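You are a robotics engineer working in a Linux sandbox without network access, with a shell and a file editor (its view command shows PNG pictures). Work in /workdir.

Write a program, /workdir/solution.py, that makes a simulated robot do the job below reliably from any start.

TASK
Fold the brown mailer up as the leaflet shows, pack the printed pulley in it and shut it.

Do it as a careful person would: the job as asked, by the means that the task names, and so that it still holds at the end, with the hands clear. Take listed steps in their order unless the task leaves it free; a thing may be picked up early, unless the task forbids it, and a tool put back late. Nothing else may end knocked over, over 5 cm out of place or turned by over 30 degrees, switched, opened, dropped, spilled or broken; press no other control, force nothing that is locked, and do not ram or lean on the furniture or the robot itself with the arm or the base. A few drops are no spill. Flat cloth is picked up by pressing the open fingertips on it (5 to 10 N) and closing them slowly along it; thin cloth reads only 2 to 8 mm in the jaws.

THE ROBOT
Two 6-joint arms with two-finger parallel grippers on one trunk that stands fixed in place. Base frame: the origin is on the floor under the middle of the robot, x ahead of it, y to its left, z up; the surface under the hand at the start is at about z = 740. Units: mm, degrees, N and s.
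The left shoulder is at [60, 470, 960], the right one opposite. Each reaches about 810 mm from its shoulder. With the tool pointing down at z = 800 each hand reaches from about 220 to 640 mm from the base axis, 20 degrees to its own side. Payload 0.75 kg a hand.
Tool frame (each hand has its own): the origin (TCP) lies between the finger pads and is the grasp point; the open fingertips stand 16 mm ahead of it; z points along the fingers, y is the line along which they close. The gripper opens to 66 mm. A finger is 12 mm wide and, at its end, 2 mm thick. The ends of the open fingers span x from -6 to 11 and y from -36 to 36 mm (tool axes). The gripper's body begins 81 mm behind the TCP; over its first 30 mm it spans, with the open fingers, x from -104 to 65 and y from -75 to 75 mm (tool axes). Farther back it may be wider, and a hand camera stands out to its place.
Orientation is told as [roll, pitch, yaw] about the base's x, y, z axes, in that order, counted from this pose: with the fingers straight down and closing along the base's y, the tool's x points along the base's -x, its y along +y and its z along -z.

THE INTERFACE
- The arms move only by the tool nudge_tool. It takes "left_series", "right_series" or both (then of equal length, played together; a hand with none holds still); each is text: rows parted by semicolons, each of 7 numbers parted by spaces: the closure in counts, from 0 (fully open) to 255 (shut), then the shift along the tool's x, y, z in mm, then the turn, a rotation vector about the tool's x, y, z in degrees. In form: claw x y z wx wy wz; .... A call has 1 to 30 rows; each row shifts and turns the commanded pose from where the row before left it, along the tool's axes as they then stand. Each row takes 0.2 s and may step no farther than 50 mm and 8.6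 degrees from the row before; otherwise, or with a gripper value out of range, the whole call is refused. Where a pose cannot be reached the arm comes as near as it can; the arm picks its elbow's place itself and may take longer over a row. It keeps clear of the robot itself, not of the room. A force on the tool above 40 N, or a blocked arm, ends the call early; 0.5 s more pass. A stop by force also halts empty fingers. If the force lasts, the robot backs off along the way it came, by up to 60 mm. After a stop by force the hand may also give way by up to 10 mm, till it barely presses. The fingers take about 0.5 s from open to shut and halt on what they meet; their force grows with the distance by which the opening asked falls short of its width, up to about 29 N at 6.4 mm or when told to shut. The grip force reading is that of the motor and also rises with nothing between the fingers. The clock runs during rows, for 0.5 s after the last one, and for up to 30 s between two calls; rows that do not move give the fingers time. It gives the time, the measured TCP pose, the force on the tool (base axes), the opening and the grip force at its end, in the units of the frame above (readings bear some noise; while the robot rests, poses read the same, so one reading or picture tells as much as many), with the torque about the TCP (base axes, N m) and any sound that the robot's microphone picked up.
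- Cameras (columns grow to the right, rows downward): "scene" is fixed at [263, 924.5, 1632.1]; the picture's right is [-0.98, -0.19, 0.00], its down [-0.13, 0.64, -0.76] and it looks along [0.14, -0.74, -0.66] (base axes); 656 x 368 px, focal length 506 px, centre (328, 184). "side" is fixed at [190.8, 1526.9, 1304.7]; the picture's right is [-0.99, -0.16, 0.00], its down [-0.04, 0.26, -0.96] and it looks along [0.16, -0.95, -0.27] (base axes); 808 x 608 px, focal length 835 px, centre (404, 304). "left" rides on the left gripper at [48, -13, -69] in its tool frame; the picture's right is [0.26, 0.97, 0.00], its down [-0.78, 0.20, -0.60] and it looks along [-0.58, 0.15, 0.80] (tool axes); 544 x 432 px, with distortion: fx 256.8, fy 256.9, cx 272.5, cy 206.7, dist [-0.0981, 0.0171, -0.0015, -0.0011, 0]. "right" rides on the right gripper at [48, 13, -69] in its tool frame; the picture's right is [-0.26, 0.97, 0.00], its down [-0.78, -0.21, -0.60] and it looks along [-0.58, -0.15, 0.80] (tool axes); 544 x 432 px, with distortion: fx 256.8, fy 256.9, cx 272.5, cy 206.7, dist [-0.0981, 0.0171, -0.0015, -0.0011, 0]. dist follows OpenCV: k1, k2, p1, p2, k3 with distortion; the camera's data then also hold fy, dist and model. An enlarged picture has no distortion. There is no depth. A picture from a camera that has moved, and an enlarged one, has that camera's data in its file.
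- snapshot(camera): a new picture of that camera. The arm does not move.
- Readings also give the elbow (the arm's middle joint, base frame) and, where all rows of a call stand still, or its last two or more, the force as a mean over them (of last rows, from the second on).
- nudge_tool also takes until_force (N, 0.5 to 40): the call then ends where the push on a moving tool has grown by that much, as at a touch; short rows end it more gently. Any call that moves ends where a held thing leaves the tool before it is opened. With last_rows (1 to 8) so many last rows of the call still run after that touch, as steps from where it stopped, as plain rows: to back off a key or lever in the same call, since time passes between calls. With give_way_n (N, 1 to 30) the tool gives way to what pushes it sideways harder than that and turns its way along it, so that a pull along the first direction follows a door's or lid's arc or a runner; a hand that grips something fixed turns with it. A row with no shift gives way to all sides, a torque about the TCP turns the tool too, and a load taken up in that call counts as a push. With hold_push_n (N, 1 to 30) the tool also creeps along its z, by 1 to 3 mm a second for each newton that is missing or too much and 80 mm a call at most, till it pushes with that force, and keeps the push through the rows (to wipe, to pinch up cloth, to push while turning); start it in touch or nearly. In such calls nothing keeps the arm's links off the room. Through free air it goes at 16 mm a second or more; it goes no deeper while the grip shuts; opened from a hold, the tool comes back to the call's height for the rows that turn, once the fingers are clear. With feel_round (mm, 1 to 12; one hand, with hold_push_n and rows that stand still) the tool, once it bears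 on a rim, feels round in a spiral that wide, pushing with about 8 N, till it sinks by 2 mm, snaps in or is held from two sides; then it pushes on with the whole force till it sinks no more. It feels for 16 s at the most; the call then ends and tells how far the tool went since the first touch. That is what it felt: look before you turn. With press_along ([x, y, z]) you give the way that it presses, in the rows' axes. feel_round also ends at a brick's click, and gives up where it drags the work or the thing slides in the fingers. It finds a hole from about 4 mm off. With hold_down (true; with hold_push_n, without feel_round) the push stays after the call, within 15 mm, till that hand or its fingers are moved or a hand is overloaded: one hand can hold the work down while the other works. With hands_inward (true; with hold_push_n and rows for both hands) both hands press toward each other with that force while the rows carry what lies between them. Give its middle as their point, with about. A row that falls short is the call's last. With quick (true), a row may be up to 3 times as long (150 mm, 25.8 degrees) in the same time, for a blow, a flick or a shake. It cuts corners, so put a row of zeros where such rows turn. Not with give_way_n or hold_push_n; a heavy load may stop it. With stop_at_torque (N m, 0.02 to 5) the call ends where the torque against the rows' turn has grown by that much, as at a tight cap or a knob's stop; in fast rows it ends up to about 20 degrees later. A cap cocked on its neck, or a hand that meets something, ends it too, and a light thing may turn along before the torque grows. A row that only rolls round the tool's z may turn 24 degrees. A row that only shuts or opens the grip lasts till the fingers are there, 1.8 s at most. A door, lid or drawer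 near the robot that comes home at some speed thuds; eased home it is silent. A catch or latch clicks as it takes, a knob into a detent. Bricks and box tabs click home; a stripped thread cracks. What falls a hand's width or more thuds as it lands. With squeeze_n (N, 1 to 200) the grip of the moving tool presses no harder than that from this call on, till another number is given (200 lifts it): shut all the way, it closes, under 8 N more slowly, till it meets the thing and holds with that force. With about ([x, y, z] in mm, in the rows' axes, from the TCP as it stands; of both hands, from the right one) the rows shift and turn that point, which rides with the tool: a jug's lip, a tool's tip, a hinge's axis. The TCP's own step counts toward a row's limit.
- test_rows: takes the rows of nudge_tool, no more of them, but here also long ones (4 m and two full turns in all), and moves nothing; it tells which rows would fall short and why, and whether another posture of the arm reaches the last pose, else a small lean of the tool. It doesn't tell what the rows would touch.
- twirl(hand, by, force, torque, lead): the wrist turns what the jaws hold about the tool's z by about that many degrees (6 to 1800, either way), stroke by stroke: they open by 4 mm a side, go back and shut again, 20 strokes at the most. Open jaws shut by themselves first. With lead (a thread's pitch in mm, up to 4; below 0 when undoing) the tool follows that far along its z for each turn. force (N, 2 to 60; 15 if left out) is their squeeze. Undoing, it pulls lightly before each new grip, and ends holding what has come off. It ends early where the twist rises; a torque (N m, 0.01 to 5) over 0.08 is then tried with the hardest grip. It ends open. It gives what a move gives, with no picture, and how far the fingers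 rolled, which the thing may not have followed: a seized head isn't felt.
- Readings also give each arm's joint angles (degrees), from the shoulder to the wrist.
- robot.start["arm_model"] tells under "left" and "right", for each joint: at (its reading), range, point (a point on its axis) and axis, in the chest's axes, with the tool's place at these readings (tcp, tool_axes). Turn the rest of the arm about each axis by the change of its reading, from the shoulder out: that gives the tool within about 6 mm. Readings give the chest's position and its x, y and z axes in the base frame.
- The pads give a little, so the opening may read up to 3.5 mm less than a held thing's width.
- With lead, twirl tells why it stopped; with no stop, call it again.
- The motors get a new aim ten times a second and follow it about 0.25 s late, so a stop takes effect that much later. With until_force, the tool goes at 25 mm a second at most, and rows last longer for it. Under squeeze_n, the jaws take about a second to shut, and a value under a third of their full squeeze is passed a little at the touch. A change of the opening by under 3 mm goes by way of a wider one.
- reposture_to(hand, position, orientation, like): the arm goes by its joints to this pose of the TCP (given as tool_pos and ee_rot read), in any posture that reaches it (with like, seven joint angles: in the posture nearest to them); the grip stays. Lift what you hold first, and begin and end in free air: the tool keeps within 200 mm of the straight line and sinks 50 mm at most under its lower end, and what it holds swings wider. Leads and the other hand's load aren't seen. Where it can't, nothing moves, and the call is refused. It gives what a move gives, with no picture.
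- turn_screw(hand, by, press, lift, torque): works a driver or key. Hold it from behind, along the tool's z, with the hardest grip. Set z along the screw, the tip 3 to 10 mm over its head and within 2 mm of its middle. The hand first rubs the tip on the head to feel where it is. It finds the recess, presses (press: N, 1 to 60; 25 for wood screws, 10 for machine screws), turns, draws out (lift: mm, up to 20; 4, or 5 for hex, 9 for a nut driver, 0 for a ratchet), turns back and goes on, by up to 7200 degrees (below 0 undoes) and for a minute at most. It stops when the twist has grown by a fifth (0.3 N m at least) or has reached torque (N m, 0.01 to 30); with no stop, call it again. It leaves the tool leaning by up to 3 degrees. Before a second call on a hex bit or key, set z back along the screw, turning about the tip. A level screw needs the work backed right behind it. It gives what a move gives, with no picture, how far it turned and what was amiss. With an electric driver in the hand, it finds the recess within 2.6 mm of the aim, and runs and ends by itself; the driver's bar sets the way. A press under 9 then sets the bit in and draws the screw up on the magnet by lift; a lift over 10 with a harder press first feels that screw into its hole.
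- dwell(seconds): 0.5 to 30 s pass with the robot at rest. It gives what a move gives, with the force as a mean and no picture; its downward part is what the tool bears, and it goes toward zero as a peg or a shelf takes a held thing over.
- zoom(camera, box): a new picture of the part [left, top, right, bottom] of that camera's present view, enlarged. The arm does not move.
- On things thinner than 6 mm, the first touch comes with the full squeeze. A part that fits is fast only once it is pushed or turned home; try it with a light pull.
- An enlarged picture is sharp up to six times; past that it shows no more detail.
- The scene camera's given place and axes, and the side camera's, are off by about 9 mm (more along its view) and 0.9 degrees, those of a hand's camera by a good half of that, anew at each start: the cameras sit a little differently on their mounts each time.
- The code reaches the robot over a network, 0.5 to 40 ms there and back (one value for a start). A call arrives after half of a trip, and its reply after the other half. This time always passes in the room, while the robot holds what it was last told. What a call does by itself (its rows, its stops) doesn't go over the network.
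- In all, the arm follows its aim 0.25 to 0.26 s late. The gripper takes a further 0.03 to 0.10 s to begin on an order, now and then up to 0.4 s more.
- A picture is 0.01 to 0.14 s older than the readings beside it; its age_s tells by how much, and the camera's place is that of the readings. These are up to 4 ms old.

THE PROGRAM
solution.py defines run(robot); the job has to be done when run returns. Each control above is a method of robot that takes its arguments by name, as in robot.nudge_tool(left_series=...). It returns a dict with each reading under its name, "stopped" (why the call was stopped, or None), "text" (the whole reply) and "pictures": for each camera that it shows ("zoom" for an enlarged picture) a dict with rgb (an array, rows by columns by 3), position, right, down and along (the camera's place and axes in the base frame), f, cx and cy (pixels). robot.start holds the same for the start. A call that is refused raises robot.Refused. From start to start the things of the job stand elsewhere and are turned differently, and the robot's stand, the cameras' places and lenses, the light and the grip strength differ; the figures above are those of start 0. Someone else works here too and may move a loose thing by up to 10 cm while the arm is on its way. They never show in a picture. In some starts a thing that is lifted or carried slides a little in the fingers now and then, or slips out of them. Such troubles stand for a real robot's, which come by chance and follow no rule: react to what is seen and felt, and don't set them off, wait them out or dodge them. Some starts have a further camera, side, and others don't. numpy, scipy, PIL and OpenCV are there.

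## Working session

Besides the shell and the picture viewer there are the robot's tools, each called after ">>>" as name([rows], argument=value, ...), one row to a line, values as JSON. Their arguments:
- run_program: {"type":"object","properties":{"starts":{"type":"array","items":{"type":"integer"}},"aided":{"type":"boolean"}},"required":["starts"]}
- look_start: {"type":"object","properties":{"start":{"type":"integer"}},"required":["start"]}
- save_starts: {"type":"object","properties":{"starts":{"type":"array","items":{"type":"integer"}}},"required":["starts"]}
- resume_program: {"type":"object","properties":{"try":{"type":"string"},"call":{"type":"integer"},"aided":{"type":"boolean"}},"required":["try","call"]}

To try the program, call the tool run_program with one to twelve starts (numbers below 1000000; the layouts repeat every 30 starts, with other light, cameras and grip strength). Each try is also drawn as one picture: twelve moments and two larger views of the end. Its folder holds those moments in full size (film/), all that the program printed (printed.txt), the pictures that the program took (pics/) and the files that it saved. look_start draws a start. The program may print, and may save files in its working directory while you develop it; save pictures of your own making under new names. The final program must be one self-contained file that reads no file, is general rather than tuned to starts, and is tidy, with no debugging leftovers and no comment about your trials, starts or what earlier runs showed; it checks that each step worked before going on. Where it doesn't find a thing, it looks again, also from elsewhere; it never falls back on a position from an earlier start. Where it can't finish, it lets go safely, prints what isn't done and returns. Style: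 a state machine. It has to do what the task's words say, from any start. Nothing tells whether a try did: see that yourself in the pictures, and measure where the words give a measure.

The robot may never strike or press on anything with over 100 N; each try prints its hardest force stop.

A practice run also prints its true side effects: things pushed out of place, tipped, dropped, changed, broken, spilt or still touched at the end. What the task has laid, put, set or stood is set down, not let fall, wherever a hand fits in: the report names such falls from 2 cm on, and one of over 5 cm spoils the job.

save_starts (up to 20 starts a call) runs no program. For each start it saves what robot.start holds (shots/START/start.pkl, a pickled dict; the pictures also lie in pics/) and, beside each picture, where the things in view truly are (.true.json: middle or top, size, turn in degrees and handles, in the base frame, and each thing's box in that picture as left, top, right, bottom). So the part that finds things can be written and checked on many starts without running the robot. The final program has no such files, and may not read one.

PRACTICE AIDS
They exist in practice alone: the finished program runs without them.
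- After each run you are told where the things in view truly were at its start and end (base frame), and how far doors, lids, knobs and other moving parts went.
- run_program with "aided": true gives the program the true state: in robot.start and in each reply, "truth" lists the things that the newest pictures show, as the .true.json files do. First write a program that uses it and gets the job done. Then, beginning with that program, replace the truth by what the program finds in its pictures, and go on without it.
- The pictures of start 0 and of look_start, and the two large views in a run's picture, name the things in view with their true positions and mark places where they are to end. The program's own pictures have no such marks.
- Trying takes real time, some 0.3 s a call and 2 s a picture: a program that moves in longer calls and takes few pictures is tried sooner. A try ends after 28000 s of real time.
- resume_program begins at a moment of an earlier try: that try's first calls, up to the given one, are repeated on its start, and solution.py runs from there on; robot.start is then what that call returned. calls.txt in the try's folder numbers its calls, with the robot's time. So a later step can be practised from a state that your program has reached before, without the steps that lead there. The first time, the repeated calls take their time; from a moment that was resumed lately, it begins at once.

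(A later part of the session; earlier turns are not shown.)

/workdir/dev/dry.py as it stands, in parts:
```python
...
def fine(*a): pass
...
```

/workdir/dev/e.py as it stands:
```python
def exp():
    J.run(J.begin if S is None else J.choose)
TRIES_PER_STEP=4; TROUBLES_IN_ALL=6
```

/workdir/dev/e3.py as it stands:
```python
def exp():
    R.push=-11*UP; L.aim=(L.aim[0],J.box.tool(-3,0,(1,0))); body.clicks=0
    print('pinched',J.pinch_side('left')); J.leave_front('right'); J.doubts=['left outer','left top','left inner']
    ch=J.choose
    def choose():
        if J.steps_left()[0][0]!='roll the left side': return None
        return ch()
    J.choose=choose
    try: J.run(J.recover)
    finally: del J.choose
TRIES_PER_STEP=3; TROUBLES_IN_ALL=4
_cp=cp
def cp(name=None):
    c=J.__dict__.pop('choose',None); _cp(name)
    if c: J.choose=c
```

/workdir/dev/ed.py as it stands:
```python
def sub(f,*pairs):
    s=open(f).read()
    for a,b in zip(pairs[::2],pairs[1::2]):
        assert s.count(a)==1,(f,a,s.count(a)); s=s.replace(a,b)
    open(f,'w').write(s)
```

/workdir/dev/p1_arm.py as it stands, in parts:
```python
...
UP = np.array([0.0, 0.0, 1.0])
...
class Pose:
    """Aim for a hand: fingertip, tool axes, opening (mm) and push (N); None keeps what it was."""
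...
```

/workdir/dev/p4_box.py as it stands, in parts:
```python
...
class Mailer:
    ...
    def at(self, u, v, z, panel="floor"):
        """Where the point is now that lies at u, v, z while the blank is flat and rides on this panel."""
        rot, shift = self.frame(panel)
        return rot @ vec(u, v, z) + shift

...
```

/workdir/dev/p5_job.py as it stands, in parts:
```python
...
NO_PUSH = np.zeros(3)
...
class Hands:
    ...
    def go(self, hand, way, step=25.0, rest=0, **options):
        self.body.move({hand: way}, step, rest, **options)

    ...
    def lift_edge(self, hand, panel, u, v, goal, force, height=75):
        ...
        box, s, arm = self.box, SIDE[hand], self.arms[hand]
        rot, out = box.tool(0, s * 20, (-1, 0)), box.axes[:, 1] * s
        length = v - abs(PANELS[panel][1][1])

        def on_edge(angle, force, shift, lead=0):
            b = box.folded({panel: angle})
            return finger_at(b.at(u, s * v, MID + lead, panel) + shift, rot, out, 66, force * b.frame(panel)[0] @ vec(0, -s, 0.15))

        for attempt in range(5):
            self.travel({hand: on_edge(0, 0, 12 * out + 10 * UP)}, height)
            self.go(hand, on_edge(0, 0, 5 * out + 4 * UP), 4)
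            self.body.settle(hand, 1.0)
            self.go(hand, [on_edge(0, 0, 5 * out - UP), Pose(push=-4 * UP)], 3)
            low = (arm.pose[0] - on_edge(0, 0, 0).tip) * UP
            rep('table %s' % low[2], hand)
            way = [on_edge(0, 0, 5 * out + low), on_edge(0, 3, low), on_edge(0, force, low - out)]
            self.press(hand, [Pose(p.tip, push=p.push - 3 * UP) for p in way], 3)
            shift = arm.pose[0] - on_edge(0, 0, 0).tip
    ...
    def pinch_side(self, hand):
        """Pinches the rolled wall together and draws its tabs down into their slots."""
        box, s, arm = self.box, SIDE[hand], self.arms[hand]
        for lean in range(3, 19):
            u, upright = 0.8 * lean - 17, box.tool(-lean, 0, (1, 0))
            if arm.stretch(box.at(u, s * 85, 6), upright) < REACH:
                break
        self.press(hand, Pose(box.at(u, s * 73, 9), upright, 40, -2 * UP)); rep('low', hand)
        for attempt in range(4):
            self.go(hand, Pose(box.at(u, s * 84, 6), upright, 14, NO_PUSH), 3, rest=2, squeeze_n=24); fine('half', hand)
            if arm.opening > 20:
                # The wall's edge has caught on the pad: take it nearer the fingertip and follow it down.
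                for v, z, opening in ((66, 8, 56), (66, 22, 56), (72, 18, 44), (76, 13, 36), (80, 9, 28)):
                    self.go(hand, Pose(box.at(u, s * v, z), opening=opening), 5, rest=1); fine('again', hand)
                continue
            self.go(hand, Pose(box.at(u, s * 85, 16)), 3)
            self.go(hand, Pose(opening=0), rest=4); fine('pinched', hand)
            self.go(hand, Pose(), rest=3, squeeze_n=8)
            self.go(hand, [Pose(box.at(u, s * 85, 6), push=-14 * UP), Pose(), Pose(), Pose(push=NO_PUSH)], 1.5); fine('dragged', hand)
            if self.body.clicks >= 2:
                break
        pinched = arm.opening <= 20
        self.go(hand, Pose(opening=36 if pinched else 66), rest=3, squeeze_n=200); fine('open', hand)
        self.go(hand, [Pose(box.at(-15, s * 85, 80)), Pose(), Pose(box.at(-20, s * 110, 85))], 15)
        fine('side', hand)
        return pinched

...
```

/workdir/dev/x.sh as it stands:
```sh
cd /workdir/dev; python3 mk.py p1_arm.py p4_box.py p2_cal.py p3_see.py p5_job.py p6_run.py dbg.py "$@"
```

```bash
cd /workdir/dev; cat p1_arm.py p4_box.py
```

```text
import re
from collections import Counter

import cv2
import numpy as np
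from scipy.ndimage import map_coordinates
from scipy.optimize import least_squares
from scipy.spatial.transform import Rotation

# ---------------------------------------------------------------- geometry helpers

HANDS = ("left", "right")
SIDE = {"left": 1, "right": -1}
OTHER = {"left": "right", "right": "left"}
TABLE_Z = 740.0
UP = np.array([0.0, 0.0, 1.0])
TOOL_DOWN = np.diag([-1.0, 1.0, -1.0])


def vec(*values):
    return np.array(values, float)


def unit(v):
    return np.asarray(v, float) / np.linalg.norm(v)


def cosd(a):
    return np.cos(np.radians(a))


def sind(a):
    return np.sin(np.radians(a))


def cross(a, b):
    return a[..., [1, 2, 0]] * b[..., [2, 0, 1]] - a[..., [2, 0, 1]] * b[..., [1, 2, 0]]


def turn(rotvec):
    """Rotation matrix of a rotation vector in degrees."""
    w = np.radians(np.asarray(rotvec, float))
    angle = np.sqrt(w @ w)
    if angle < 1e-12:
        return np.eye(3)
    x, y, z = w / angle
    k = np.array([[0, -z, y], [z, 0, -x], [-y, x, 0]])
    return np.eye(3) + np.sin(angle) * k + (1 - np.cos(angle)) * k @ k


def turned(matrices, vectors):
    return (matrices @ vectors[..., None])[..., 0]


def turn_of(matrix):
    return np.degrees(Rotation.from_matrix(matrix).as_rotvec())


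def nearest_rotation(matrix):
    return Rotation.from_matrix(matrix).as_matrix()


def tool_axes(z, x=None, y=None):
    """Tool orientation with the fingers along z and its x (or y) as near as can be to the given one."""
    z = unit(z)
    if x is None:
        x = cross(np.asarray(y, float), z)
    x = np.asarray(x, float)
    x = unit(x - z * (x @ z))
    return np.column_stack([x, cross(z, x), z])


# ---------------------------------------------------------------- arms

TIP = vec(4.0, 0.0, 15.5)                       # middle of the fingertips, tool frame
WRIST_TO_TIP = vec(4.0, 0.0, 215.5)
REACH = 585.0                                   # from the shoulder to the wrist, with a margin
JOINTS = [0, 1, 3, 4, 5, 6]                     # the third reading is no real joint
STIFFNESS = vec(43, 265, 227, 78, 37, 10.4)     # N m per radian
FRICTION_LAG = vec(0.30, 0.60, 0.50, 0.15, 0.17, 0.35)   # degrees
SAG = vec(0, 0.125, 0.125, 0.6, 0.8, 0)         # degrees per N m of the arm's own weight
LINK_MASS = vec(0.8, 0.8, 0.3, 0.4, 0.7)
# Spread of the unknowns: joint zeros, shift and tilt of the arm's foot, flex under its weight.
ERROR_SPREAD = vec(1, 1, 1, 3, 3, 4, 4, 4, 2, 0.4, 0.4, 0.1, 0.001, 0.08, 0.15, 0.4, 0.4, 0.001)


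def claw_for(opening):
    return int(round(np.clip(255 * (1 - opening / 66), 0, 255)))


class Arm:
    """One arm: kinematics, the errors of its readings, and what it was last told."""

    def __init__(self, name, start):
        model = start["arm_model"][name]
        chest = vec(0, 0, round(start["chest position"][2]))
        self.name = name
        self.zero = np.array(model["at"])[JOINTS]
        self.limits = np.array(model["range"])[JOINTS]
        self.points = np.array(model["point"])[JOINTS] + chest
        self.axes = np.array([unit(a) for a in np.array(model["axis"])[JOINTS]])
        self.tool = nearest_rotation(np.array(model["tool_axes"]).T)
        self.tip = np.array(model["tcp"]) + chest + self.tool @ TIP
        self.shoulder = self.points[1]
        self.errors = np.zeros(len(ERROR_SPREAD))
        self.mount, self.mount_share = None, 0
        self.q = self.zero.copy()
        self.read(start)
        self.claw = claw_for(self.opening)
        self.adopt_reading()
        self.trim = np.zeros(6)

    def chain(self, q):
        """Fingertip, tool axes, joint places and joint axes at these joint angles."""
        rot, shift, points, axes = np.eye(3), np.zeros(3), [], []
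        for point, axis, angle in zip(self.points, self.axes, q - self.zero):
            points.append(rot @ point + shift)
            axes.append(rot @ axis)
            rot = rot @ turn(axis * angle)
            shift = points[-1] - rot @ point
        return rot @ self.tip + shift, rot @ self.tool, np.array(points), np.array(axes)

    @staticmethod
    def weight_torque(tip, rot, points, axes):
        centres = np.vstack([(points[1:5] + points[2:6]) / 2, tip - rot @ vec(14, 0, 115)])
        carried = np.triu(np.ones((6, 5)), -1) * LINK_MASS
        lever = carried @ centres - carried.sum(1)[:, None] * points
        return 9.81e-3 * (cross(lever, -UP) * axes).sum(1)

    def true_pose(self, q, errors=None):
        """Where fingertip and tool really are when the joints read q."""
        e = self.errors if errors is None else errors
        tip, rot = self.chain(q + e[:6] + e[12:] * self.weight_torque(*self.chain(q)))[:2]
        tilt = turn(e[9:12])
        return self.shoulder + tilt @ (tip - self.shoulder) + e[6:9], tilt @ rot

    def learn(self, errors):
        self.errors = errors
        self.aim = self.true_pose(self.aim_q)

    def camera_pose(self, q, errors=None):
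        tip, rot = self.true_pose(q, errors)
        return tip + rot @ (self.mount[0] - TIP), rot @ self.mount[1]

    def solve(self, tip, rot, q, pose_of=None):
        """Joint readings near q that give this pose, and how far short they fall (mm)."""
        pose_of = pose_of or self.true_pose
        for _ in range(40):
            at, axes_at = pose_of(q)[:2]
            miss = np.r_[tip - at, 200 * np.radians(turn_of(rot @ axes_at.T))]
            if np.linalg.norm(miss) < 0.03:
                break
            at, _, points, axes = self.chain(q)
            jac = np.r_[cross(axes, at - points).T, 200 * axes.T]
            step = np.degrees(np.linalg.solve(jac.T @ jac + 20 * np.eye(6), jac.T @ miss))
            q = np.clip(q + step * min(1, 15 / np.abs(step).max()), *self.limits.T)
        return q, np.linalg.norm(miss)

    def stretch(self, tip, rot):
        """How far the arm has to reach; below the shoulder it does not get as far."""
        wrist = tip - rot @ WRIST_TO_TIP - self.shoulder
        return np.linalg.norm(wrist) + 0.25 * max(-wrist[2], 0)

    def within_reach(self, tip, rot):
        """These tool axes, leaned toward the shoulder as far as the arm needs to reach tip."""
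        for _ in range(80):
            if self.stretch(tip, rot) < REACH:
                break
            rot = turn(unit(cross(rot[:, 2], tip - self.shoulder))) @ rot
        return rot

    def way_round(self, start, goal):
        """Poses on the straight line between two poses, the wrist turning within its limits."""
        q0 = self.solve(start.tip, self.within_reach(start.tip, start.rot), self.aim_q)[0]
        rot = self.within_reach(goal.tip, goal.rot)
        found = [self.solve(goal.tip, rot, np.r_[q0[:3], 0, 60, roll]) for roll in (-110, 0, 110)]
        q1 = min(found, key=lambda f: f[1] + (f[0][4] < 0))[0]
        count = int(np.abs(q1 - q0)[3:].max() // 30) + 1
        return [Pose(start.tip + (goal.tip - start.tip) * f, self.true_pose(q0 + (q1 - q0) * f)[1], goal.opening)
                for f in np.arange(1, count) / count] + [goal]

    def read(self, reply):
        n = self.name
        self.read_rot = Rotation.from_euler("xyz", reply[n + "_ee_rot"], degrees=True).as_matrix() @ TOOL_DOWN
        self.read_tcp = np.array(reply[n + "_tool_pos"], float)
        self.q = np.array(reply[n + "_joint angles"], float)[JOINTS]
        self.opening = reply[n + "_opening"]
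        self.force = np.array(reply.get(n + "_mean force", reply[n + "_wrist_force"]), float)

    def adopt_reading(self):
        """After a stop the robot takes the measured pose as its command."""
        at, axes_at = self.chain(self.q - SAG * self.weight_torque(*self.chain(self.q)))[:2]
        self.command = (at - axes_at @ TIP, axes_at)
        self.aim_q = self.q.copy()
        self.aim = self.true_pose(self.q)
        self.slack = np.zeros(6)
        self.push = np.zeros(3)

    @property
    def pose(self):
        return self.true_pose(self.q)

    @property
    def felt(self):
        """The force that the fingertip exerts, from how far the soft joints lag behind their aim."""
        at, _, points, axes = self.chain(self.q)
        levers = cross(axes, at - points)
        give = levers.T @ (levers / STIFFNESS[:, None]) / 1000 + 0.5 * np.eye(3)
        return self.push + np.linalg.solve(give, self.aim[0] - self.pose[0])

    def row_to(self, tip, rot, claw, push):
        """The row that brings the fingertip to this pose, pushing with this force (N)."""
        q, _ = self.solve(tip, rot, self.aim_q)
        self.slack = np.clip(self.slack + (q - self.aim_q) / 0.08, -1, 1)
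        at, axes_at, points, axes = self.chain(q)
        torque = cross(axes, at - points) @ push / 1000
        lead = (FRICTION_LAG * self.slack - SAG * self.weight_torque(at, axes_at, points, axes)
                + np.degrees(torque / STIFFNESS) + self.trim)
        at, axes_at = self.chain(np.clip(q + lead, *(self.limits + vec(0.5, -0.5)).T))[:2]
        tcp = at - axes_at @ TIP
        last_tcp, last_rot = self.command
        step = np.round(np.r_[last_rot.T @ (tcp - last_tcp), turn_of(last_rot.T @ axes_at)], 3)
        step[3:] *= min(1, 8.55 / (np.linalg.norm(step[3:]) + 1e-9))
        self.command = (tcp, last_rot @ turn(step[3:]))
        self.aim, self.aim_q, self.claw, self.push = (tip, rot), q, claw, push
        return "%d " % claw + " ".join("%.3f" % s for s in step)


class Trouble(Exception):
    """A step did not go as planned."""


class Pose:
    """Aim for a hand: fingertip, tool axes, opening (mm) and push (N); None keeps what it was."""

    def __init__(self, tip=None, rot=None, opening=None, push=None):
        self.tip, self.rot, self.opening, self.push = tip, rot, opening, push


class Body:
    """Moves both hands through fingertip poses in the room's true coordinates."""

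    clicks = 0

    def __init__(self, robot):
        self.robot = robot
        self.arms = {h: Arm(h, robot.start) for h in HANDS}
        self.reply = robot.start

    def take(self, reply):
        self.reply = reply
        self.clicks += str(reply.get("heard")).count("click")
        for arm in self.arms.values():
            arm.read(reply)

    def reposture(self, hand, tcp):
        self.take(self.robot.reposture_to(hand=hand, position=list(map(float, tcp)), orientation=[0, 0, 0]))
        arm = self.arms[hand]
        arm.adopt_reading()
        if not self.reply["stopped"]:
            arm.command = (np.array(tcp, float), TOOL_DOWN)

    def move(self, ways, step=25.0, rest=0, **options):
        """Plays each hand's poses, leg by leg together."""
        ways = {h: w if isinstance(w, list) else [w] for h, w in ways.items()}
        rows = {h: [] for h in ways}
        last = {h: (*self.arms[h].aim, self.arms[h].claw, self.arms[h].push) for h in ways}
        for leg in range(max(map(len, ways.values()))):
            goal, count = {}, 1
            for h, way in ways.items():
                p = way[leg] if leg < len(way) else Pose()
                wanted = (p.tip, p.rot, None if p.opening is None else claw_for(p.opening), p.push)
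                tip, rot, claw, push = (old if new is None else new for old, new in zip(last[h], wanted))
                goal[h] = (tip, self.arms[h].within_reach(tip, rot), claw, push)
                count = max(count, np.linalg.norm(goal[h][0] - last[h][0]) / step,
                            np.linalg.norm(turn_of(last[h][1].T @ goal[h][1])) / 7.5,
                            np.linalg.norm(goal[h][3] - last[h][3]) / 6)
            count = int(np.ceil(count))
            for h in ways:
                (tip0, rot0, _, push0), (tip1, rot1, claw, push1) = last[h], goal[h]
                swing = turn_of(rot0.T @ rot1)
                rows[h] += [(tip0 + (tip1 - tip0) * f, rot0 @ turn(swing * f), claw, push0 + (push1 - push0) * f)
                            for f in np.arange(1, count + 1) / count]
            last = goal
        self.play({h: r + r[-1:] * rest for h, r in rows.items()}, options)

    def play(self, rows, options):
        """Sends the rows. A jolt on a hand that only bears down is no reason to give up."""
        count = max(map(len, rows.values()))
        bearing = {h: rows.get(h, [(*arm.aim, arm.claw, arm.push)] * count)
                   for h, arm in self.arms.items() if arm.push[2] < -10}
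        first = jolts = 0
        while first < count:
            series = {h + "_series": "; ".join(self.arms[h].row_to(*row) for row in r[first:first + 30])
                      for h, r in rows.items()}
            self.take(self.robot.nudge_tool(**series, **options))
            stop, short = self.reply["stopped"], [key for key in self.reply if "out of reach" in key]
            if short and not stop:
                raise Trouble(short[0])
            if not stop:
                first += 30
                continue
            for arm in self.arms.values():
                arm.adopt_reading()
            where, jolts = re.search(r"row (\d+) \((\w+) hand", stop), jolts + 1
            note('STOP', stop[:60])
            if not where or jolts > 2 or not (self.arms[where[2]].opening > 1 if "left the tool" in stop else where[2] in bearing):
                raise Trouble(stop)
            first, rows = min(first + int(where[1]), count) - 1, {**rows, **bearing}
            if any(np.linalg.norm(r[first][0] - self.arms[h].pose[0]) > 30 for h, r in rows.items()):
                raise Trouble(stop)

    def lower(self, hand, z):
        """Lowers the hand till it bears on something, to this height at most."""
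        try:
            self.move({hand: Pose(vec(*self.arms[hand].aim[0][:2], z))}, 4, until_force=8)
        except Trouble:
            pass

    def settle(self, hand, tolerance=0.7):
        """In free air, trims the command till the fingertip rests on its aim."""
        arm = self.arms[hand]
        for attempt in range(4):
            if np.linalg.norm(arm.aim[0] - arm.pose[0]) < tolerance:
                break
            miss = arm.aim_q - arm.q
            overshot = miss * arm.slack < 0
            arm.trim = np.clip(arm.trim + np.clip(miss, -0.3, 0.3) * np.where(overshot, 0.3, 0.8), -0.6, 0.6)
            arm.slack = np.where(np.abs(miss) > 0.07, np.sign(miss), arm.slack)
            self.move({hand: Pose()})

# ---------------------------------------------------------------- the mailer

# The blank's own frame: origin under the middle of its floor, u toward the lid, v to the left.
MID = 1.5                                       # half the card's thickness; the creases lie there


def mirrored(half):
    return half + [(u, -v) for u, v in half[::-1] if v]


def blank_panels():
    """For each panel: its parent, a point of its crease, the way it runs from there, its outline."""
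    panels = {
        "floor": ("table", (54.2, 0), (-1, 0), mirrored([(-54, 88.4), (54.2, 88.4)])),
        "front": ("floor", (-54, 0), (-1, 0),
                  mirrored([(-97, 0), (-98, 4.5), (-101, 8.3), (-107, 10.3), (-107, 85), (-54, 85)])),
        "back": ("floor", (54.2, 0), (1, 0), mirrored([(54.2, 85), (107.1, 85)])),
        "lid": ("back", (107.1, 0), (1, 0), mirrored([(107.1, 77.3), (211.6, 77.3)])),
        "flap": ("lid", (211.6, 0), (1, 0),
                 mirrored([(211.6, 72.5), (238, 72.3), (247, 70), (254, 64.5), (258, 58), (259, 50)]))}
    ear = [(105, 85), (103.5, 112), (90.5, 136), (62, 136), (58.3, 132), (56.5, 85)]
    for hand, s in SIDE.items():
        for name, parent, crease, outline in (
                ("front ear", "front", 85, [(-u, v) for u, v in ear]),
                ("back ear", "back", 85, ear[::-1]),
                ("outer", "floor", 88.4, [(-55.5, 88.4), (-55.5, 141.3), (55.5, 141.3), (55.5, 88.4)]),
                ("top", hand + " outer", 141.3, [(-51, 141.3), (-50.5, 148), (50.5, 148), (51, 141.3)]),
                ("inner", hand + " top", 148, [(-50.5, 148), (-48.5, 200), (48.5, 200), (50.5, 148)]),
                ("wing", "lid", 77.3,
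                 [(110, 77.3), (114.8, 91), (123, 101), (134, 110), (155, 121.5), (191, 121.5), (205, 77.3)])):
            panels[hand + " " + name] = (parent, (0, s * crease), (0, s), [(u, s * v) for u, v in outline][::s])
    return panels


PANELS = blank_panels()
NAMES = list(PANELS)
CORNERS = [np.array([(u, v, MID) for u, v in PANELS[name][3]]) for name in NAMES]
MAP_CORNER = vec(-120, -215)


def panel_map():
    """The number of the panel on each square millimetre of the flat blank, or -1."""
    numbers = np.full((390, 430), -1, np.int16)
    for number, name in enumerate(NAMES):
        corners = (np.array(PANELS[name][3]) - MAP_CORNER)[:, ::-1]
        cv2.fillPoly(numbers, [np.round(corners * 8).astype(np.int32)], number, shift=3)
    return numbers


PANEL_MAP = panel_map()


def panel_at(points):
    cells = np.clip(points[..., :2] - MAP_CORNER + 0.5, 0, vec(*PANEL_MAP.shape) - 1).astype(int)
    return PANEL_MAP[cells[..., 0], cells[..., 1]]


def panel_edges():
    """Points along the panels' edges: panel number, place on the flat blank, the way out of the panel."""
    rows = []
    for number, corners in enumerate(CORNERS):
        sense = np.sign(cross(corners, np.roll(corners, -1, 0))[:, 2].sum())
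        for a, b in zip(corners, np.roll(corners, -1, 0)):
            count = int(np.linalg.norm(b - a) / 4.5)
            for point in a + (b - a) * (np.arange(count)[:, None] + 0.5) / max(count, 1):
                on_tab = abs(point[1]) > 199 and 15 < abs(point[0]) < 42
                if not on_tab:
                    rows.append((number, point, sense * cross(unit(b - a), UP)))
    return [np.array(column) for column in zip(*rows)]


EDGE_PANEL, EDGE_POINT, EDGE_OUT = panel_edges()


class Mailer:
    """Where the mailer lies (x, y, yaw) and how far each crease is folded."""

    def __init__(self, place, angles=None):
        self.place = np.array(place, float)
        self.angles = dict(angles or {name: 0.0 for name in PANELS})
        self.axes = turn([0, 0, place[2]])
        self.frames = {"table": (self.axes, vec(place[0], place[1], TABLE_Z))}

    def folded(self, angles):
        return Mailer(self.place, {**self.angles, **angles})

    def frame(self, name):
        if name not in self.frames:
            parent, crease, way, _ = PANELS[name]
            rot, shift = self.frame(parent)
            fold, pivot = turn(self.angles[name] * vec(way[1], -way[0], 0)), vec(*crease, MID)
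            self.frames[name] = rot @ fold, shift + rot @ (pivot - fold @ pivot)
        return self.frames[name]

    def at(self, u, v, z, panel="floor"):
        """Where the point is now that lies at u, v, z while the blank is flat and rides on this panel."""
        rot, shift = self.frame(panel)
        return rot @ vec(u, v, z) + shift

    def local(self, point):
        return (point - self.at(0, 0, 0)) @ self.axes

    def tool(self, lean_u, lean_v, x):
        """Tool axes with the wrist leaning toward u and v by these degrees and x near that way."""
        return self.axes @ tool_axes(-vec(*np.tan(np.radians([lean_u, lean_v])), 1), x=[*x, 0])

    def all_frames(self):
        return [np.array(column) for column in zip(*map(self.frame, NAMES))]

    def first_hit(self, eye, points):
        """Where the rays from eye through points first meet a panel (1 is at the point), and which."""
        rots, shifts = self.all_frames()
        start, rays = ((eye - shifts)[:, None] @ rots), (points - eye) @ rots
        share = (MID - start[..., 2]) / (rays[..., 2] + 1e-9)
        met = (panel_at(start + rays * share[..., None]) == np.arange(len(NAMES))[:, None]) & (share > 0)
        share = np.where(met, share, np.inf)
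        return share.min(0), share.argmin(0)

    def edges_from(self, eye):
        """The edge points in sight: panel, flat place, place, tangent, and whether they are on the outline."""
        rots, shifts = (a[EDGE_PANEL] for a in self.all_frames())
        middles, outs = turned(rots, EDGE_POINT) + shifts, turned(rots, EDGE_OUT)
        tangents = cross(rots[:, :, 2], outs)
        beside = cross(tangents, middles - eye)
        sense = np.sign((beside * outs).sum(1, keepdims=True))
        beside *= sense / (np.linalg.norm(beside, axis=1, keepdims=True) + 1e-9)
        face = MID * np.sign((beside * rots[:, :, 2]).sum(1, keepdims=True))
        points = middles + face * rots[:, :, 2]
        seen = (1 - self.first_hit(eye, points)[0]) * np.linalg.norm(points - eye, axis=1) < 2
        (near, _), (far, behind) = (self.first_hit(eye, points + gap * beside) for gap in (1.5, 5))
        level = np.abs((self.all_frames()[0][behind, :, 2] * rots[:, :, 2]).sum(1)) > 0.98
        seen &= ~(level & (np.abs(far - 1) < 0.04))
        return [a[seen] for a in (EDGE_PANEL, EDGE_POINT + face * UP, points, tangents * sense, np.isinf(np.minimum(near, far)))]
```

```bash
cd /workdir/runs; ls | tail -20; for d in 050_*; do echo == $d; grep -E "^ +(low|half) " $d/out.txt $d/files/out.txt 2>/dev/null| cut -d: -f2- | cut -c1-130; done 2>/dev/null | head -90; diff ../dev/old/v50/p5_job.py ../dev/p5_job.py | head -90
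```

```text
048_start7
049_start15
049_start3
049_start4
049_start5
049_start6
049_start9
050_start30
050_start31
050_start35
050_start39
050_start40
050_start42
050_start44
050_start48
050_start7
050_start8
051_start40
052_start40
053_start40
== 050_start30
   low #259 L [-15 71 8] lag [0.7 1.8 -4] li=53
   half #260 [-16 80 8] o 14.6 Fz -1 [89.4, 71.2, 102.7] [383.0, -17.0, 742.0]
   half #266 [-18 80 7] o 14.3 Fz 5 [89.7, 74.9, 104.1] [379.0, -19.0, 741.0]
   half #271 [-17 80 7] o 14.0 Fz 6 [89.6, 78.5, 100.6] [377.0, -19.0, 741.0]
   low #327 R [-15 -74 4] lag [0.6 1.2 0.1] ri=59
   half #329 [-17 -81 5] o 14.0 Fz -4 [89.7, 70.5, 107.1] [378.0, -16.0, 743.0]
   half #334 [-16 -83 5] o 14.3 Fz 1 [89.6, 77.8, 101.2] [374.0, -16.0, 742.0]
   half #339 [-15 -83 5] o 14.3 Fz 2 [89.5, 80.9, 98.2] [372.0, -16.0, 742.0]
== 050_start31
   low #296 L [-17 72 4] lag [2.0 1.0 0.5] li=50
   half #298 [-14 83 5] o 13.5 Fz -1 [89.8, 69.7, 108.7] [379.0, -19.0, 742.0]
   low #335 R [-17 -73 2.8] lag [2.9 -0.2 1.2] ri=49
   half #336 [-18 -84 3] o 14.2 Fz -5 [89.4, 71.5, 103.0] [379.0, -21.0, 741.0]
== 050_start35
   low #256 L [-15 71 4] lag [0.9 2.2 -0.3] li=49
   half #258 [-16 83 4] o 13.9 Fz -3 [89.5, 71.3, 103.4] [381.0, -23.0, 741.0]
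   half #263 [-15 84 5] o 14.3 Fz 1 [89.7, 74.7, 104.3] [378.0, -23.0, 742.0]
   half #268 [-15 84 6] o 14.3 Fz 1 [89.6, 78.5, 100.5] [377.0, -23.0, 741.0]
   low #305 R [-16 -75 2.8] lag [1.1 1.6 1.2] ri=55
   half #307 [-15 -85 5] o 13.6 Fz -1 [89.6, 78.4, 100.7] [376.0, -20.0, 742.0]
== 050_start39
   low #241 L [-16 72 4] lag [1.2 0.7 -0.3] lbe=90 lo=88 li=50
   half #243 [-16 83 4] o 14.4 Fz -2 [89.5, 70.4, 104.4] [375.0, -22.0, 742.0]
   low #280 R [-17 -74 2.8] lag [2.2 0.5 1.2] ri=51
   half #281 [-16 -83 3] o 15.1 Fz -4 [89.3, 72.3, 101.4] [374.0, -22.0, 742.0]
== 050_start40
   low #243 L [-17 71 3] lag [2.6 1.7 0.8] lbe=90 lo=88 li=48
   half #244 [-20 79 3] o 30.0 Fz -4 [88.1, 37.9, 115.0] [359.0, -13.0, 742.0]
   half #249 [-20 82 4] o 28.8 Fz 0 [88.6, 34.6, 119.4] [359.0, -11.0, 742.0]
   half #254 [-21 83 4] o 28.2 Fz -0 [89.0, 31.7, 122.9] [358.0, -10.0, 742.0]
== 050_start42
   low #256 L [-17 71 2.8] lag [2.6 2.0 1.2] li=49
   half #258 [-16 83 6] o 13.7 Fz -3 [89.5, 70.7, 104.8] [379.0, -19.0, 742.0]
   half #263 [-15 82 6] o 14.4 Fz 1 [89.7, 74.5, 104.5] [376.0, -19.0, 742.0]
   half #268 [-15 82 7] o 14.4 Fz 1 [89.6, 77.8, 101.2] [375.0, -19.0, 741.0]
   low #305 R [-18 -73 3] lag [2.9 -0.0 0.8] ri=50
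   half #307 [-16 -83 5] o 14.1 Fz -2 [89.5, 71.0, 104.0] [374.0, -17.0, 742.0]
   half #312 [-15 -85 5] o 14.3 Fz 1 [89.7, 74.7, 104.3] [369.0, -17.0, 742.0]
== 050_start44
   low #242 L [-16 71 7] lag [1.2 2.5 -3] li=52
   half #243 [-14 82 8] o 8.8 Fz 1 [90.0, 69.9, 110.2] [384.0, -14.0, 741.0]
   half #249 [-17 83 7] o 14.0 Fz 5 [89.5, 79.5, 99.6] [382.0, -13.0, 741.0]
   low #283 R [-17 -73 2.6] lag [2.4 -0.5 1.4] box 382,-11,-8 t0 ri=54
   half #285 [-18 -85 4] o 14.0 Fz -4 [89.8, 70.4, 107.6] [381.0, -12.0, 742.0]
   half #290 [-17 -85 6] o 14.4 Fz 2 [89.6, 77.9, 101.2] [378.0, -12.0, 742.0]
== 050_start48
   low #267 L [-17 72 4] lag [2.8 0.6 -0.1] B=86 lbe=90 lo=88 li=49
   half #269 [-14 82 8] o 14.2 Fz 0 [89.6, 70.7, 105.4] [373.0, -34.0, 742.0]
   half #274 [-14 83 5] o 14.2 Fz 1 [89.6, 76.4, 102.6] [370.0, -33.0, 741.0]
   half #279 [-15 83 5] o 14.4 Fz 2 [89.5, 80.3, 98.8] [368.0, -33.0, 741.0]
   low #314 R [-16 -73 3] lag [1.8 0.2 0.7] ri=53
   half #315 [-17 -83 3] o 14.2 Fz -2 [89.5, 71.2, 103.6] [368.0, -31.0, 741.0]
   half #321 [-16 -84 5] o 14.4 Fz 2 [89.6, 78.3, 100.8] [365.0, -32.0, 742.0]
== 050_start7
== 050_start8
   low #265 L [-18 70 5] lag [3 2.8 -0.7] li=51
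   half #267 [-18 81 5] o 14.0 Fz -2 [89.5, 70.9, 104.4] [387.0, -39.0, 741.0]
   half #272 [-16 83 6] o 14.4 Fz 2 [89.7, 74.4, 104.5] [386.0, -38.0, 741.0]
   half #277 [-15 84 5] o 14.4 Fz 1 [89.6, 77.5, 101.5] [386.0, -37.0, 741.0]
   low #312 R [-15 -73 4] lag [0.6 -0.3 0.1] ri=52
   half #314 [-16 -83 4] o 14.1 Fz -2 [89.5, 71.0, 104.1] [388.0, -35.0, 742.0]
   half #319 [-15 -84 5] o 14.4 Fz 1 [89.6, 77.4, 101.7] [385.0, -35.0, 742.0]
70a71
>         self.body.move({h: Pose(vec(*arm.aim[0][:2], TABLE_Z + HIGH + 30), opening=66) for h, arm in self.arms.items()}, 15)
199c200,201
<             return finger_at(b.at(186, s * v, -below, wing), on_wing(angle).rot, -UP, opening)
---
>             swing = turn([0, 0, s * np.interp(angle, [20, 45], [35, 0])])
>             return finger_at(b.at(186, s * v, -below, wing), swing @ on_wing(angle).rot, -UP, opening)
205c207
<         self.travel({hand: under(12, 140, 18) if start < 38 else on_wing(start, 140, 50)})
---
>         self.travel({hand: under(12, 140, 18) if start < 45 else on_wing(start, 140, 50)})
207,209c209,211
<         if start < 38:
<             self.go(hand, [under(12, 103, 18), under(20, 100, 12), under(30, 97, 6), under(38, 95, 2)]
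<                     + [under(38, 95, -2, opening) for opening in (30, 20, 10, 4)], 10)
---
>         if start < 45:
>             self.go(hand, [under(12, 103, 18), under(20, 100, 12), under(30, 97, 6), under(38, 95, 2), under(45, 95, 2)]
>                     + [under(45, 95, -2, opening) for opening in (30, 20, 10, 4)], 10)
213c215
<         self.go(hand, [on_wing(a) for a in np.linspace(max(start, 40), 85, 10)]); rep(85, hand)
---
>         self.go(hand, [on_wing(a) for a in np.linspace(max(start, 47), 85, 9)]); rep(85, hand)
267c269,270
<         return Pose(box.at(-54, s * 47, z), box.tool(0, s * (23 + tilt), (0, -s)), opening, -force * UP)
---
>         off_wing = -9 if box.angles[hand + " wing"] > 40 else 0
>         return Pose(box.at(-54, s * 47, z), box.tool(off_wing, s * (23 + tilt), (0, -s)), opening, -force * UP)
287c290
<             edge = box.folded({outer: rise}).at(-12, s * 200, 0, inner)
---
>             edge = box.folded({outer: rise}).at(-12, s * 200, 0, outer)
291,303c294,296
<         self.take_front(other)
<         self.travel({hand: Pose(box.at(-12, s * 222, 10), under(0).rot, 0)})
<         self.go(other, self.on_front(other, 50, 6), 8); rep('tilted')
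<         self.go(hand, [Pose(box.at(-12, s * v, 8)) for v in (210, 190)], 10)
<         self.go(other, [self.on_front(other), self.on_front(other, force=11)], 8); rep('down')
<         self.follow(hand, [under(a) for a in (18, 30, 45, 60, 75, 90)], 6)
<         self.roll_side(hand)
<         self.leave_front(other)
< 
<     def roll_side(self, hand):
<         box, s, other = self.box, SIDE[hand], OTHER[hand]
<         outer, top, inner = (hand + " " + n for n in ("outer", "top", "inner"))
<         out = box.axes[:, 1] * s
---
>         def behind(rise, gap=3):
>             point = box.folded({outer: rise}).at(-15, s * 126, 0, outer)
>             return finger_at(point + gap * out, box.tool(0, s * 26, (1, 0)), out, 66)
310,314c303,317
<         self.follow(hand, [pushing(*p) for p in (
<             (15, 10, 25, 26, 0), (35, 10, 26, 26, 120), (60, 10, 27, 26, 116), (88, 12, 29, 24, 106),
<             (96, 28, 32, 14, 94), (96, 45, 42, 4, 93))], 8)
<         upright = box.tool(-3, 0, (1, 0))
<         self.press(hand, [Pose(box.at(-15, s * 73, 8), upright, 40, -4 * UP), Pose(box.at(-15, s * 73, 4), push=-4 * UP)]); rep('low', hand)
---
>         self.take_front(other)
>         if box.angles[top] + box.angles[inner] < 50 or box.angles[outer] < 25:
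>             self.travel({hand: Pose(box.at(-12, s * 222, 10), under(0).rot, 0)})
>             self.go(other, self.on_front(other, 50, 6), 8); rep('tilted')
>             self.go(hand, [Pose(box.at(-12, s * v, 8)) for v in (210, 190)], 10)
>             raising = [under(a) for a in (18, 30, 45, 60, 75, 90)]
>             rolling = [(15, 10, 25, 26, 0), (35, 10, 26, 26, 120), (60, 10, 27, 26, 116), (88, 12, 29, 24, 106)]
>         else:
>             self.travel({hand: behind(box.angles[outer], 25)})
>             raising = [behind(a) for a in np.linspace(box.angles[outer], 92, 4)]
>             rolling = [(88, 12, 29, 20, 92)]
>         rolling += [(96, 28, 32, 14, 94), (96, 45, 42, 4, 93)]
>         self.go(other, [self.on_front(other), self.on_front(other, force=11)], 8); rep('down')
>         self.follow(hand, raising, 6)
>         self.follow(hand, [pushing(*p) for p in rolling], 8)
316,318c319,343
<         for attempt in range(3):
<             self.go(hand, Pose(box.at(-15, s * 84, 6), upright, 14, NO_PUSH), 3, rest=2, squeeze_n=24); fine('half', hand)
<             self.go(hand, Pose(box.at(-15, s * 85, 16)), 3)
---
>         pinched = self.pinch_side(hand)
>         self.leave_front(other)
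>         if not pinched:
>             raise Trouble("the %s side wall jammed" % hand)
>         self.box = box.folded({outer: 90, top: 90, inner: 90})
>         self.press_home(hand)
>         if self.body.clicks >= 2:
>             self.latched.add(hand)
> 
>     def pinch_side(self, hand):
>         """Pinches the rolled wall together and draws its tabs down into their slots."""
>         box, s, arm = self.box, SIDE[hand], self.arms[hand]
>         for lean in range(3, 19):
```

```bash
cd /workdir/dev; python3 - <<'E'
from ed import sub
sub('p5_job.py','''            if arm.opening > 20:
                # The wall's edge has caught on the pad: take it nearer the fingertip and follow it down.
                for v, z, opening in ((66, 8, 56), (66, 22, 56), (72, 18, 44), (76, 13, 36), (80, 9, 28)):
                    self.go(hand, Pose(box.at(u, s * v, z), opening=opening), 5, rest=1); fine('again', hand)
                continue
''','''            if arm.opening > 20:
                break
''','Pose(box.at(u, s * 73, 9), upright, 40, -2 * UP)','Pose(box.at(u, s * 73, 7), upright, 40, -2 * UP)',
'Pose(box.at(u, s * 84, 6), upright, 14, NO_PUSH)','Pose(box.at(u, s * 84, 5), upright, 14, NO_PUSH)')
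E
sh x.sh e3.py ../runs/050_start40/cp_244.pkl; ls ../runs/050_start40/ | head -40
```

```text
resume at call 244
calls.txt
cp_145.pkl
cp_176.pkl
cp_207.pkl
cp_220.pkl
cp_244.pkl
cp_40.pkl
cp_49.pkl
cp_77.pkl
cp_97.pkl
cp_end.pkl
film
film.png
log.pkl
out.txt
pics
printed.txt
room.pkl
solution.py
views.pkl
```

>>> resume_program(try="050_start40", call=244, aided=true)

```text
start 40: the program ran to its end; ended at 665 s after 66 calls; force stops 0; side effects: none; picture: runs/054_start40/film.png
truly, at the start (base frame, mm): brown mailer middle [298.0, 44.0, 741.0], turned -87.0 degrees; printed pulley middle [494.0, 281.0, 756.0], turned 41.0 degrees; brown mailer inside top [302.0, 45.0, 743.0], turned -87.0 degrees; brown mailer front wall middle [218.0, 40.0, 741.0], turned to -0.0 degrees (shut 90.0, open 0.0); brown mailer right outer wall middle [305.0, -71.0, 741.0], turned to -0.0 degrees (shut 90.0, open 0.0); brown mailer right front ear middle [226.0, -69.0, 741.0], turned to -0.0 degrees (shut 90.0, open 0.0); brown mailer back wall middle [379.0, 49.0, 741.0], turned to -0.0 degrees (shut 90.0, open 0.0); brown mailer right wall top middle [307.0, -100.0, 741.0], turned to 0.0 degrees (shut 90.0, open 0.0); brown mailer right back ear middle [384.0, -59.0, 741.0], turned to 0.0 degrees (shut 90.0, open 0.0); brown mailer right inner wall middle [309.0, -130.0, 741.0], turned to 0.0 degrees (shut 90.0, open 0.0); order tray middle [494.0, 281.0, 745.0], turned 41.0 degrees; brown mailer left outer wall middle [292.0, 159.0, 741.0], turned to -0.0 degrees (shut 90.0, open 0.0); brown mailer left front ear middle [213.0, 148.0, 741.0], turned to -0.0 degrees (shut 90.0, open 0.0); brown mailer left back ear middle [371.0, 157.0, 741.0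], turned to 0.0 degrees (shut 90.0, open 0.0); brown mailer lid middle [458.0, 54.0, 741.0], turned to -0.0 degrees (shut 90.0, open 0.0); brown mailer left wall top middle [290.0, 189.0, 741.0], turned to 0.0 degrees (shut 90.0, open 0.0)
truly, at the end (base frame, mm): brown mailer middle [355.0, -16.0, 741.0], turned -92.0 degrees; printed pulley middle [494.0, 281.0, 756.0], turned 41.0 degrees; brown mailer inside top [359.0, -16.0, 743.0], turned -92.0 degrees; brown mailer left lid wing middle [417.0, 78.0, 848.0], turned to 1.3 degrees (shut 90.0, open 0.0); brown mailer right lid wing middle [412.0, -114.0, 848.0], turned to 0.7 degrees (shut 90.0, open 0.0); brown mailer tuck flap middle [416.0, -18.0, 922.0], turned to -0.0 degrees (shut 90.0, open 0.0); brown mailer left wall top middle [358.0, 69.0, 795.0], turned to 88.6 degrees (shut 90.0, open 0.0); brown mailer right front ear middle [322.0, -102.0, 767.0], turned to 85.7 degrees (shut 90.0, open 0.0); brown mailer left front ear middle [327.0, 70.0, 767.0], turned to 89.5 degrees (shut 90.0, open 0.0); brown mailer left outer wall middle [358.0, 72.0, 768.0], turned to 89.4 degrees (shut 90.0, open 0.0); brown mailer left inner wall middle [357.0, 65.0, 769.0], turned to 90.6 degrees (shut 90.0, open 0.0); brown mailer lid middle [415.0, -18.0, 847.0], turned to 4.2 degrees (shut 90.0, open 0.0); brown mailer left back ear middle [390.0, 68.0, 769.0], turned to 89.4 degrees (shut 90.0, open 0.0); brown mailer right back ear middle [385.0, -106.0, 769.0], turned to 81.3 degrees (shut 90.0, open 0.0); brown mailer right inner wall middle [350.0, -190.0, 743.0], turned to 0.8 degrees (shut 90.0, open 0.0); brown mailer right wall top middle [351.0, -161.0, 742.0], turned to 1.0 degrees (shut 90.0, open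 0.0)
truly, parts that move: brown mailer front wall turns from 90 (shut) to 0 (open) degrees: -0 at the start, -0 to 90.3 on the way, 90 at the end; brown mailer right outer wall turns from 90 (shut) to 0 (open) degrees: -0 at the start, -0 to 0.9 on the way, 0.6 at the end; brown mailer right front ear turns from 90 (shut) to 0 (open) degrees: -0 at the start, -0 to 85.7 on the way, 85.7 at the end; brown mailer back wall turns from 90 (shut) to 0 (open) degrees: -0 at the start, -0 to 86.3 on the way, 84.7 at the end; brown mailer right wall top turns from 90 (shut) to 0 (open) degrees: 0 at the start, 0 to 1.1 on the way, 1 at the end; brown mailer right back ear turns from 90 (shut) to 0 (open) degrees: 0 at the start, 0 to 81.4 on the way, 81.3 at the end; brown mailer right inner wall turns from 90 (shut) to 0 (open) degrees: 0 at the start, 0 to 0.8 on the way, 0.8 at the end; brown mailer left outer wall turns from 90 (shut) to 0 (open) degrees: -0 at the start, -0 to 90 on the way, 89.4 at the end
```

```bash
cd /workdir/runs; cut -c1-170 054_start40/out.txt | grep -v "^   f\["
```

```text
   low #245 L [-15 77 5] lag [0.5 -4 2.1] box 360,-14,-3 t0 F=90 B=86 lid=4 rfe=86 rbe=81 lo=86 lt=53 li=91
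   half #246 [-17 80 3] o 28.5 Fz 0 [88.7, 33.4, 120.9] [358.0, -12.0, 742.0]
   open #247 [-14 85 3] o 65.7 Fz -3 [58.8, 44.4, 63.8] [358.0, -12.0, 741.0]
   side #248 [-20 111 83] o 65.4 Fz -1 [50.0, 44.4, 63.5] [358.0, -12.0, 741.0]
pinched False
LOOK #260 1.00 (367 -21 -2) F=85 B=86 lfe=82 rfe=86 lbe=83 rbe=85 lo=49 lt=54 li=54 | err [1.2 -1.2 -0.3] 
LOOK #263 0.99 (368 -21 -2) lo=48 lt=54 li=54 | err [1.6 -1.0 -0.3] 
STEP roll the left side
   grip 1.8 #269 R [-53 -48 31] lag [-0.8 0.9 1.0] box 360,-15,-2 t0 lfe=87 lbe=83 lo=50 li=64
   down #271 L [-17 111 44] lag [1.7 -1.1 -0.7] R [-54 -49 31] lag [-0.1 2.4 1.2] box 359,-16,-2 t0 lo=47 li=67
   low #279 L [-15 72 8] lag [0.4 1.1 -1.0] lt=63 li=86
   half #280 [-16 83 4] o 14.1 Fz -3 [89.8, 70.4, 107.6] [357.0, -18.0, 741.0]
   pinched #282 [-17 84 14] o 8.4 Fz -0 [90.0, 69.7, 110.3] [357.0, -17.0, 742.0]
   dragged #284 [-17 83 14] o 8.4 Fz 12 [90.0, 72.4, 107.8] [356.0, -18.0, 741.0]
   half #285 [-15 81 8] o 14.4 Fz 2 [89.7, 72.8, 106.1] [356.0, -18.0, 741.0]
   pinched #287 [-17 84 16] o 8.4 Fz -1 [89.8, 73.6, 106.7] [356.0, -17.0, 742.0]
   dragged #289 [-16 83 15] o 8.4 Fz 16 [90.0, 77.2, 103.2] [356.0, -17.0, 741.0]
   half #290 [-13 81 8] o 14.4 Fz 2 [89.6, 77.5, 101.5] [356.0, -17.0, 741.0]
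   pinched #292 [-17 84 16] o 8.7 Fz -1 [89.7, 77.8, 102.5] [355.0, -17.0, 742.0]
  # 294 heard click, click
  # 294 heard: click, click
   dragged #294 [-17 84 4] o 9.0 Fz -2 [89.6, 80.3, 100.1] [355.0, -17.0, 742.0]
   open #295 [-16 86 4] o 36.0 Fz 1 [89.5, 80.3, 99.1] [355.0, -17.0, 742.0]
   side #296 [-21 108 85] o 36.0 Fz -1 [89.5, 80.3, 99.1] [355.0, -17.0, 741.0]
   home #303 [-11 84 57] o 0.0 Fz 19 [89.5, 89.9, 90.6] [355.0, -17.0, 742.0]
   rim #304 [-44 109 82] o 0.0 Fz -2 [89.4, 88.6, 90.6] [355.0, -16.0, 741.0]
LOOK #308 0.98 (364 -22 -2) lo=90 lt=100 li=88 | err [0.4 -0.1 0.3] 
```

```bash
cd /workdir/dev; python3 - <<'E'
from ed import sub
sub('p5_job.py','for attempt in range(4):\n            self.go(hand, Pose(box.at(u, s * 84','for attempt in range(5):\n            self.go(hand, Pose(box.at(u, s * 84')
E
sh x.sh e.py; mkdir -p old/v55; cp p*.py old/v55
```

```text
(no output)
```

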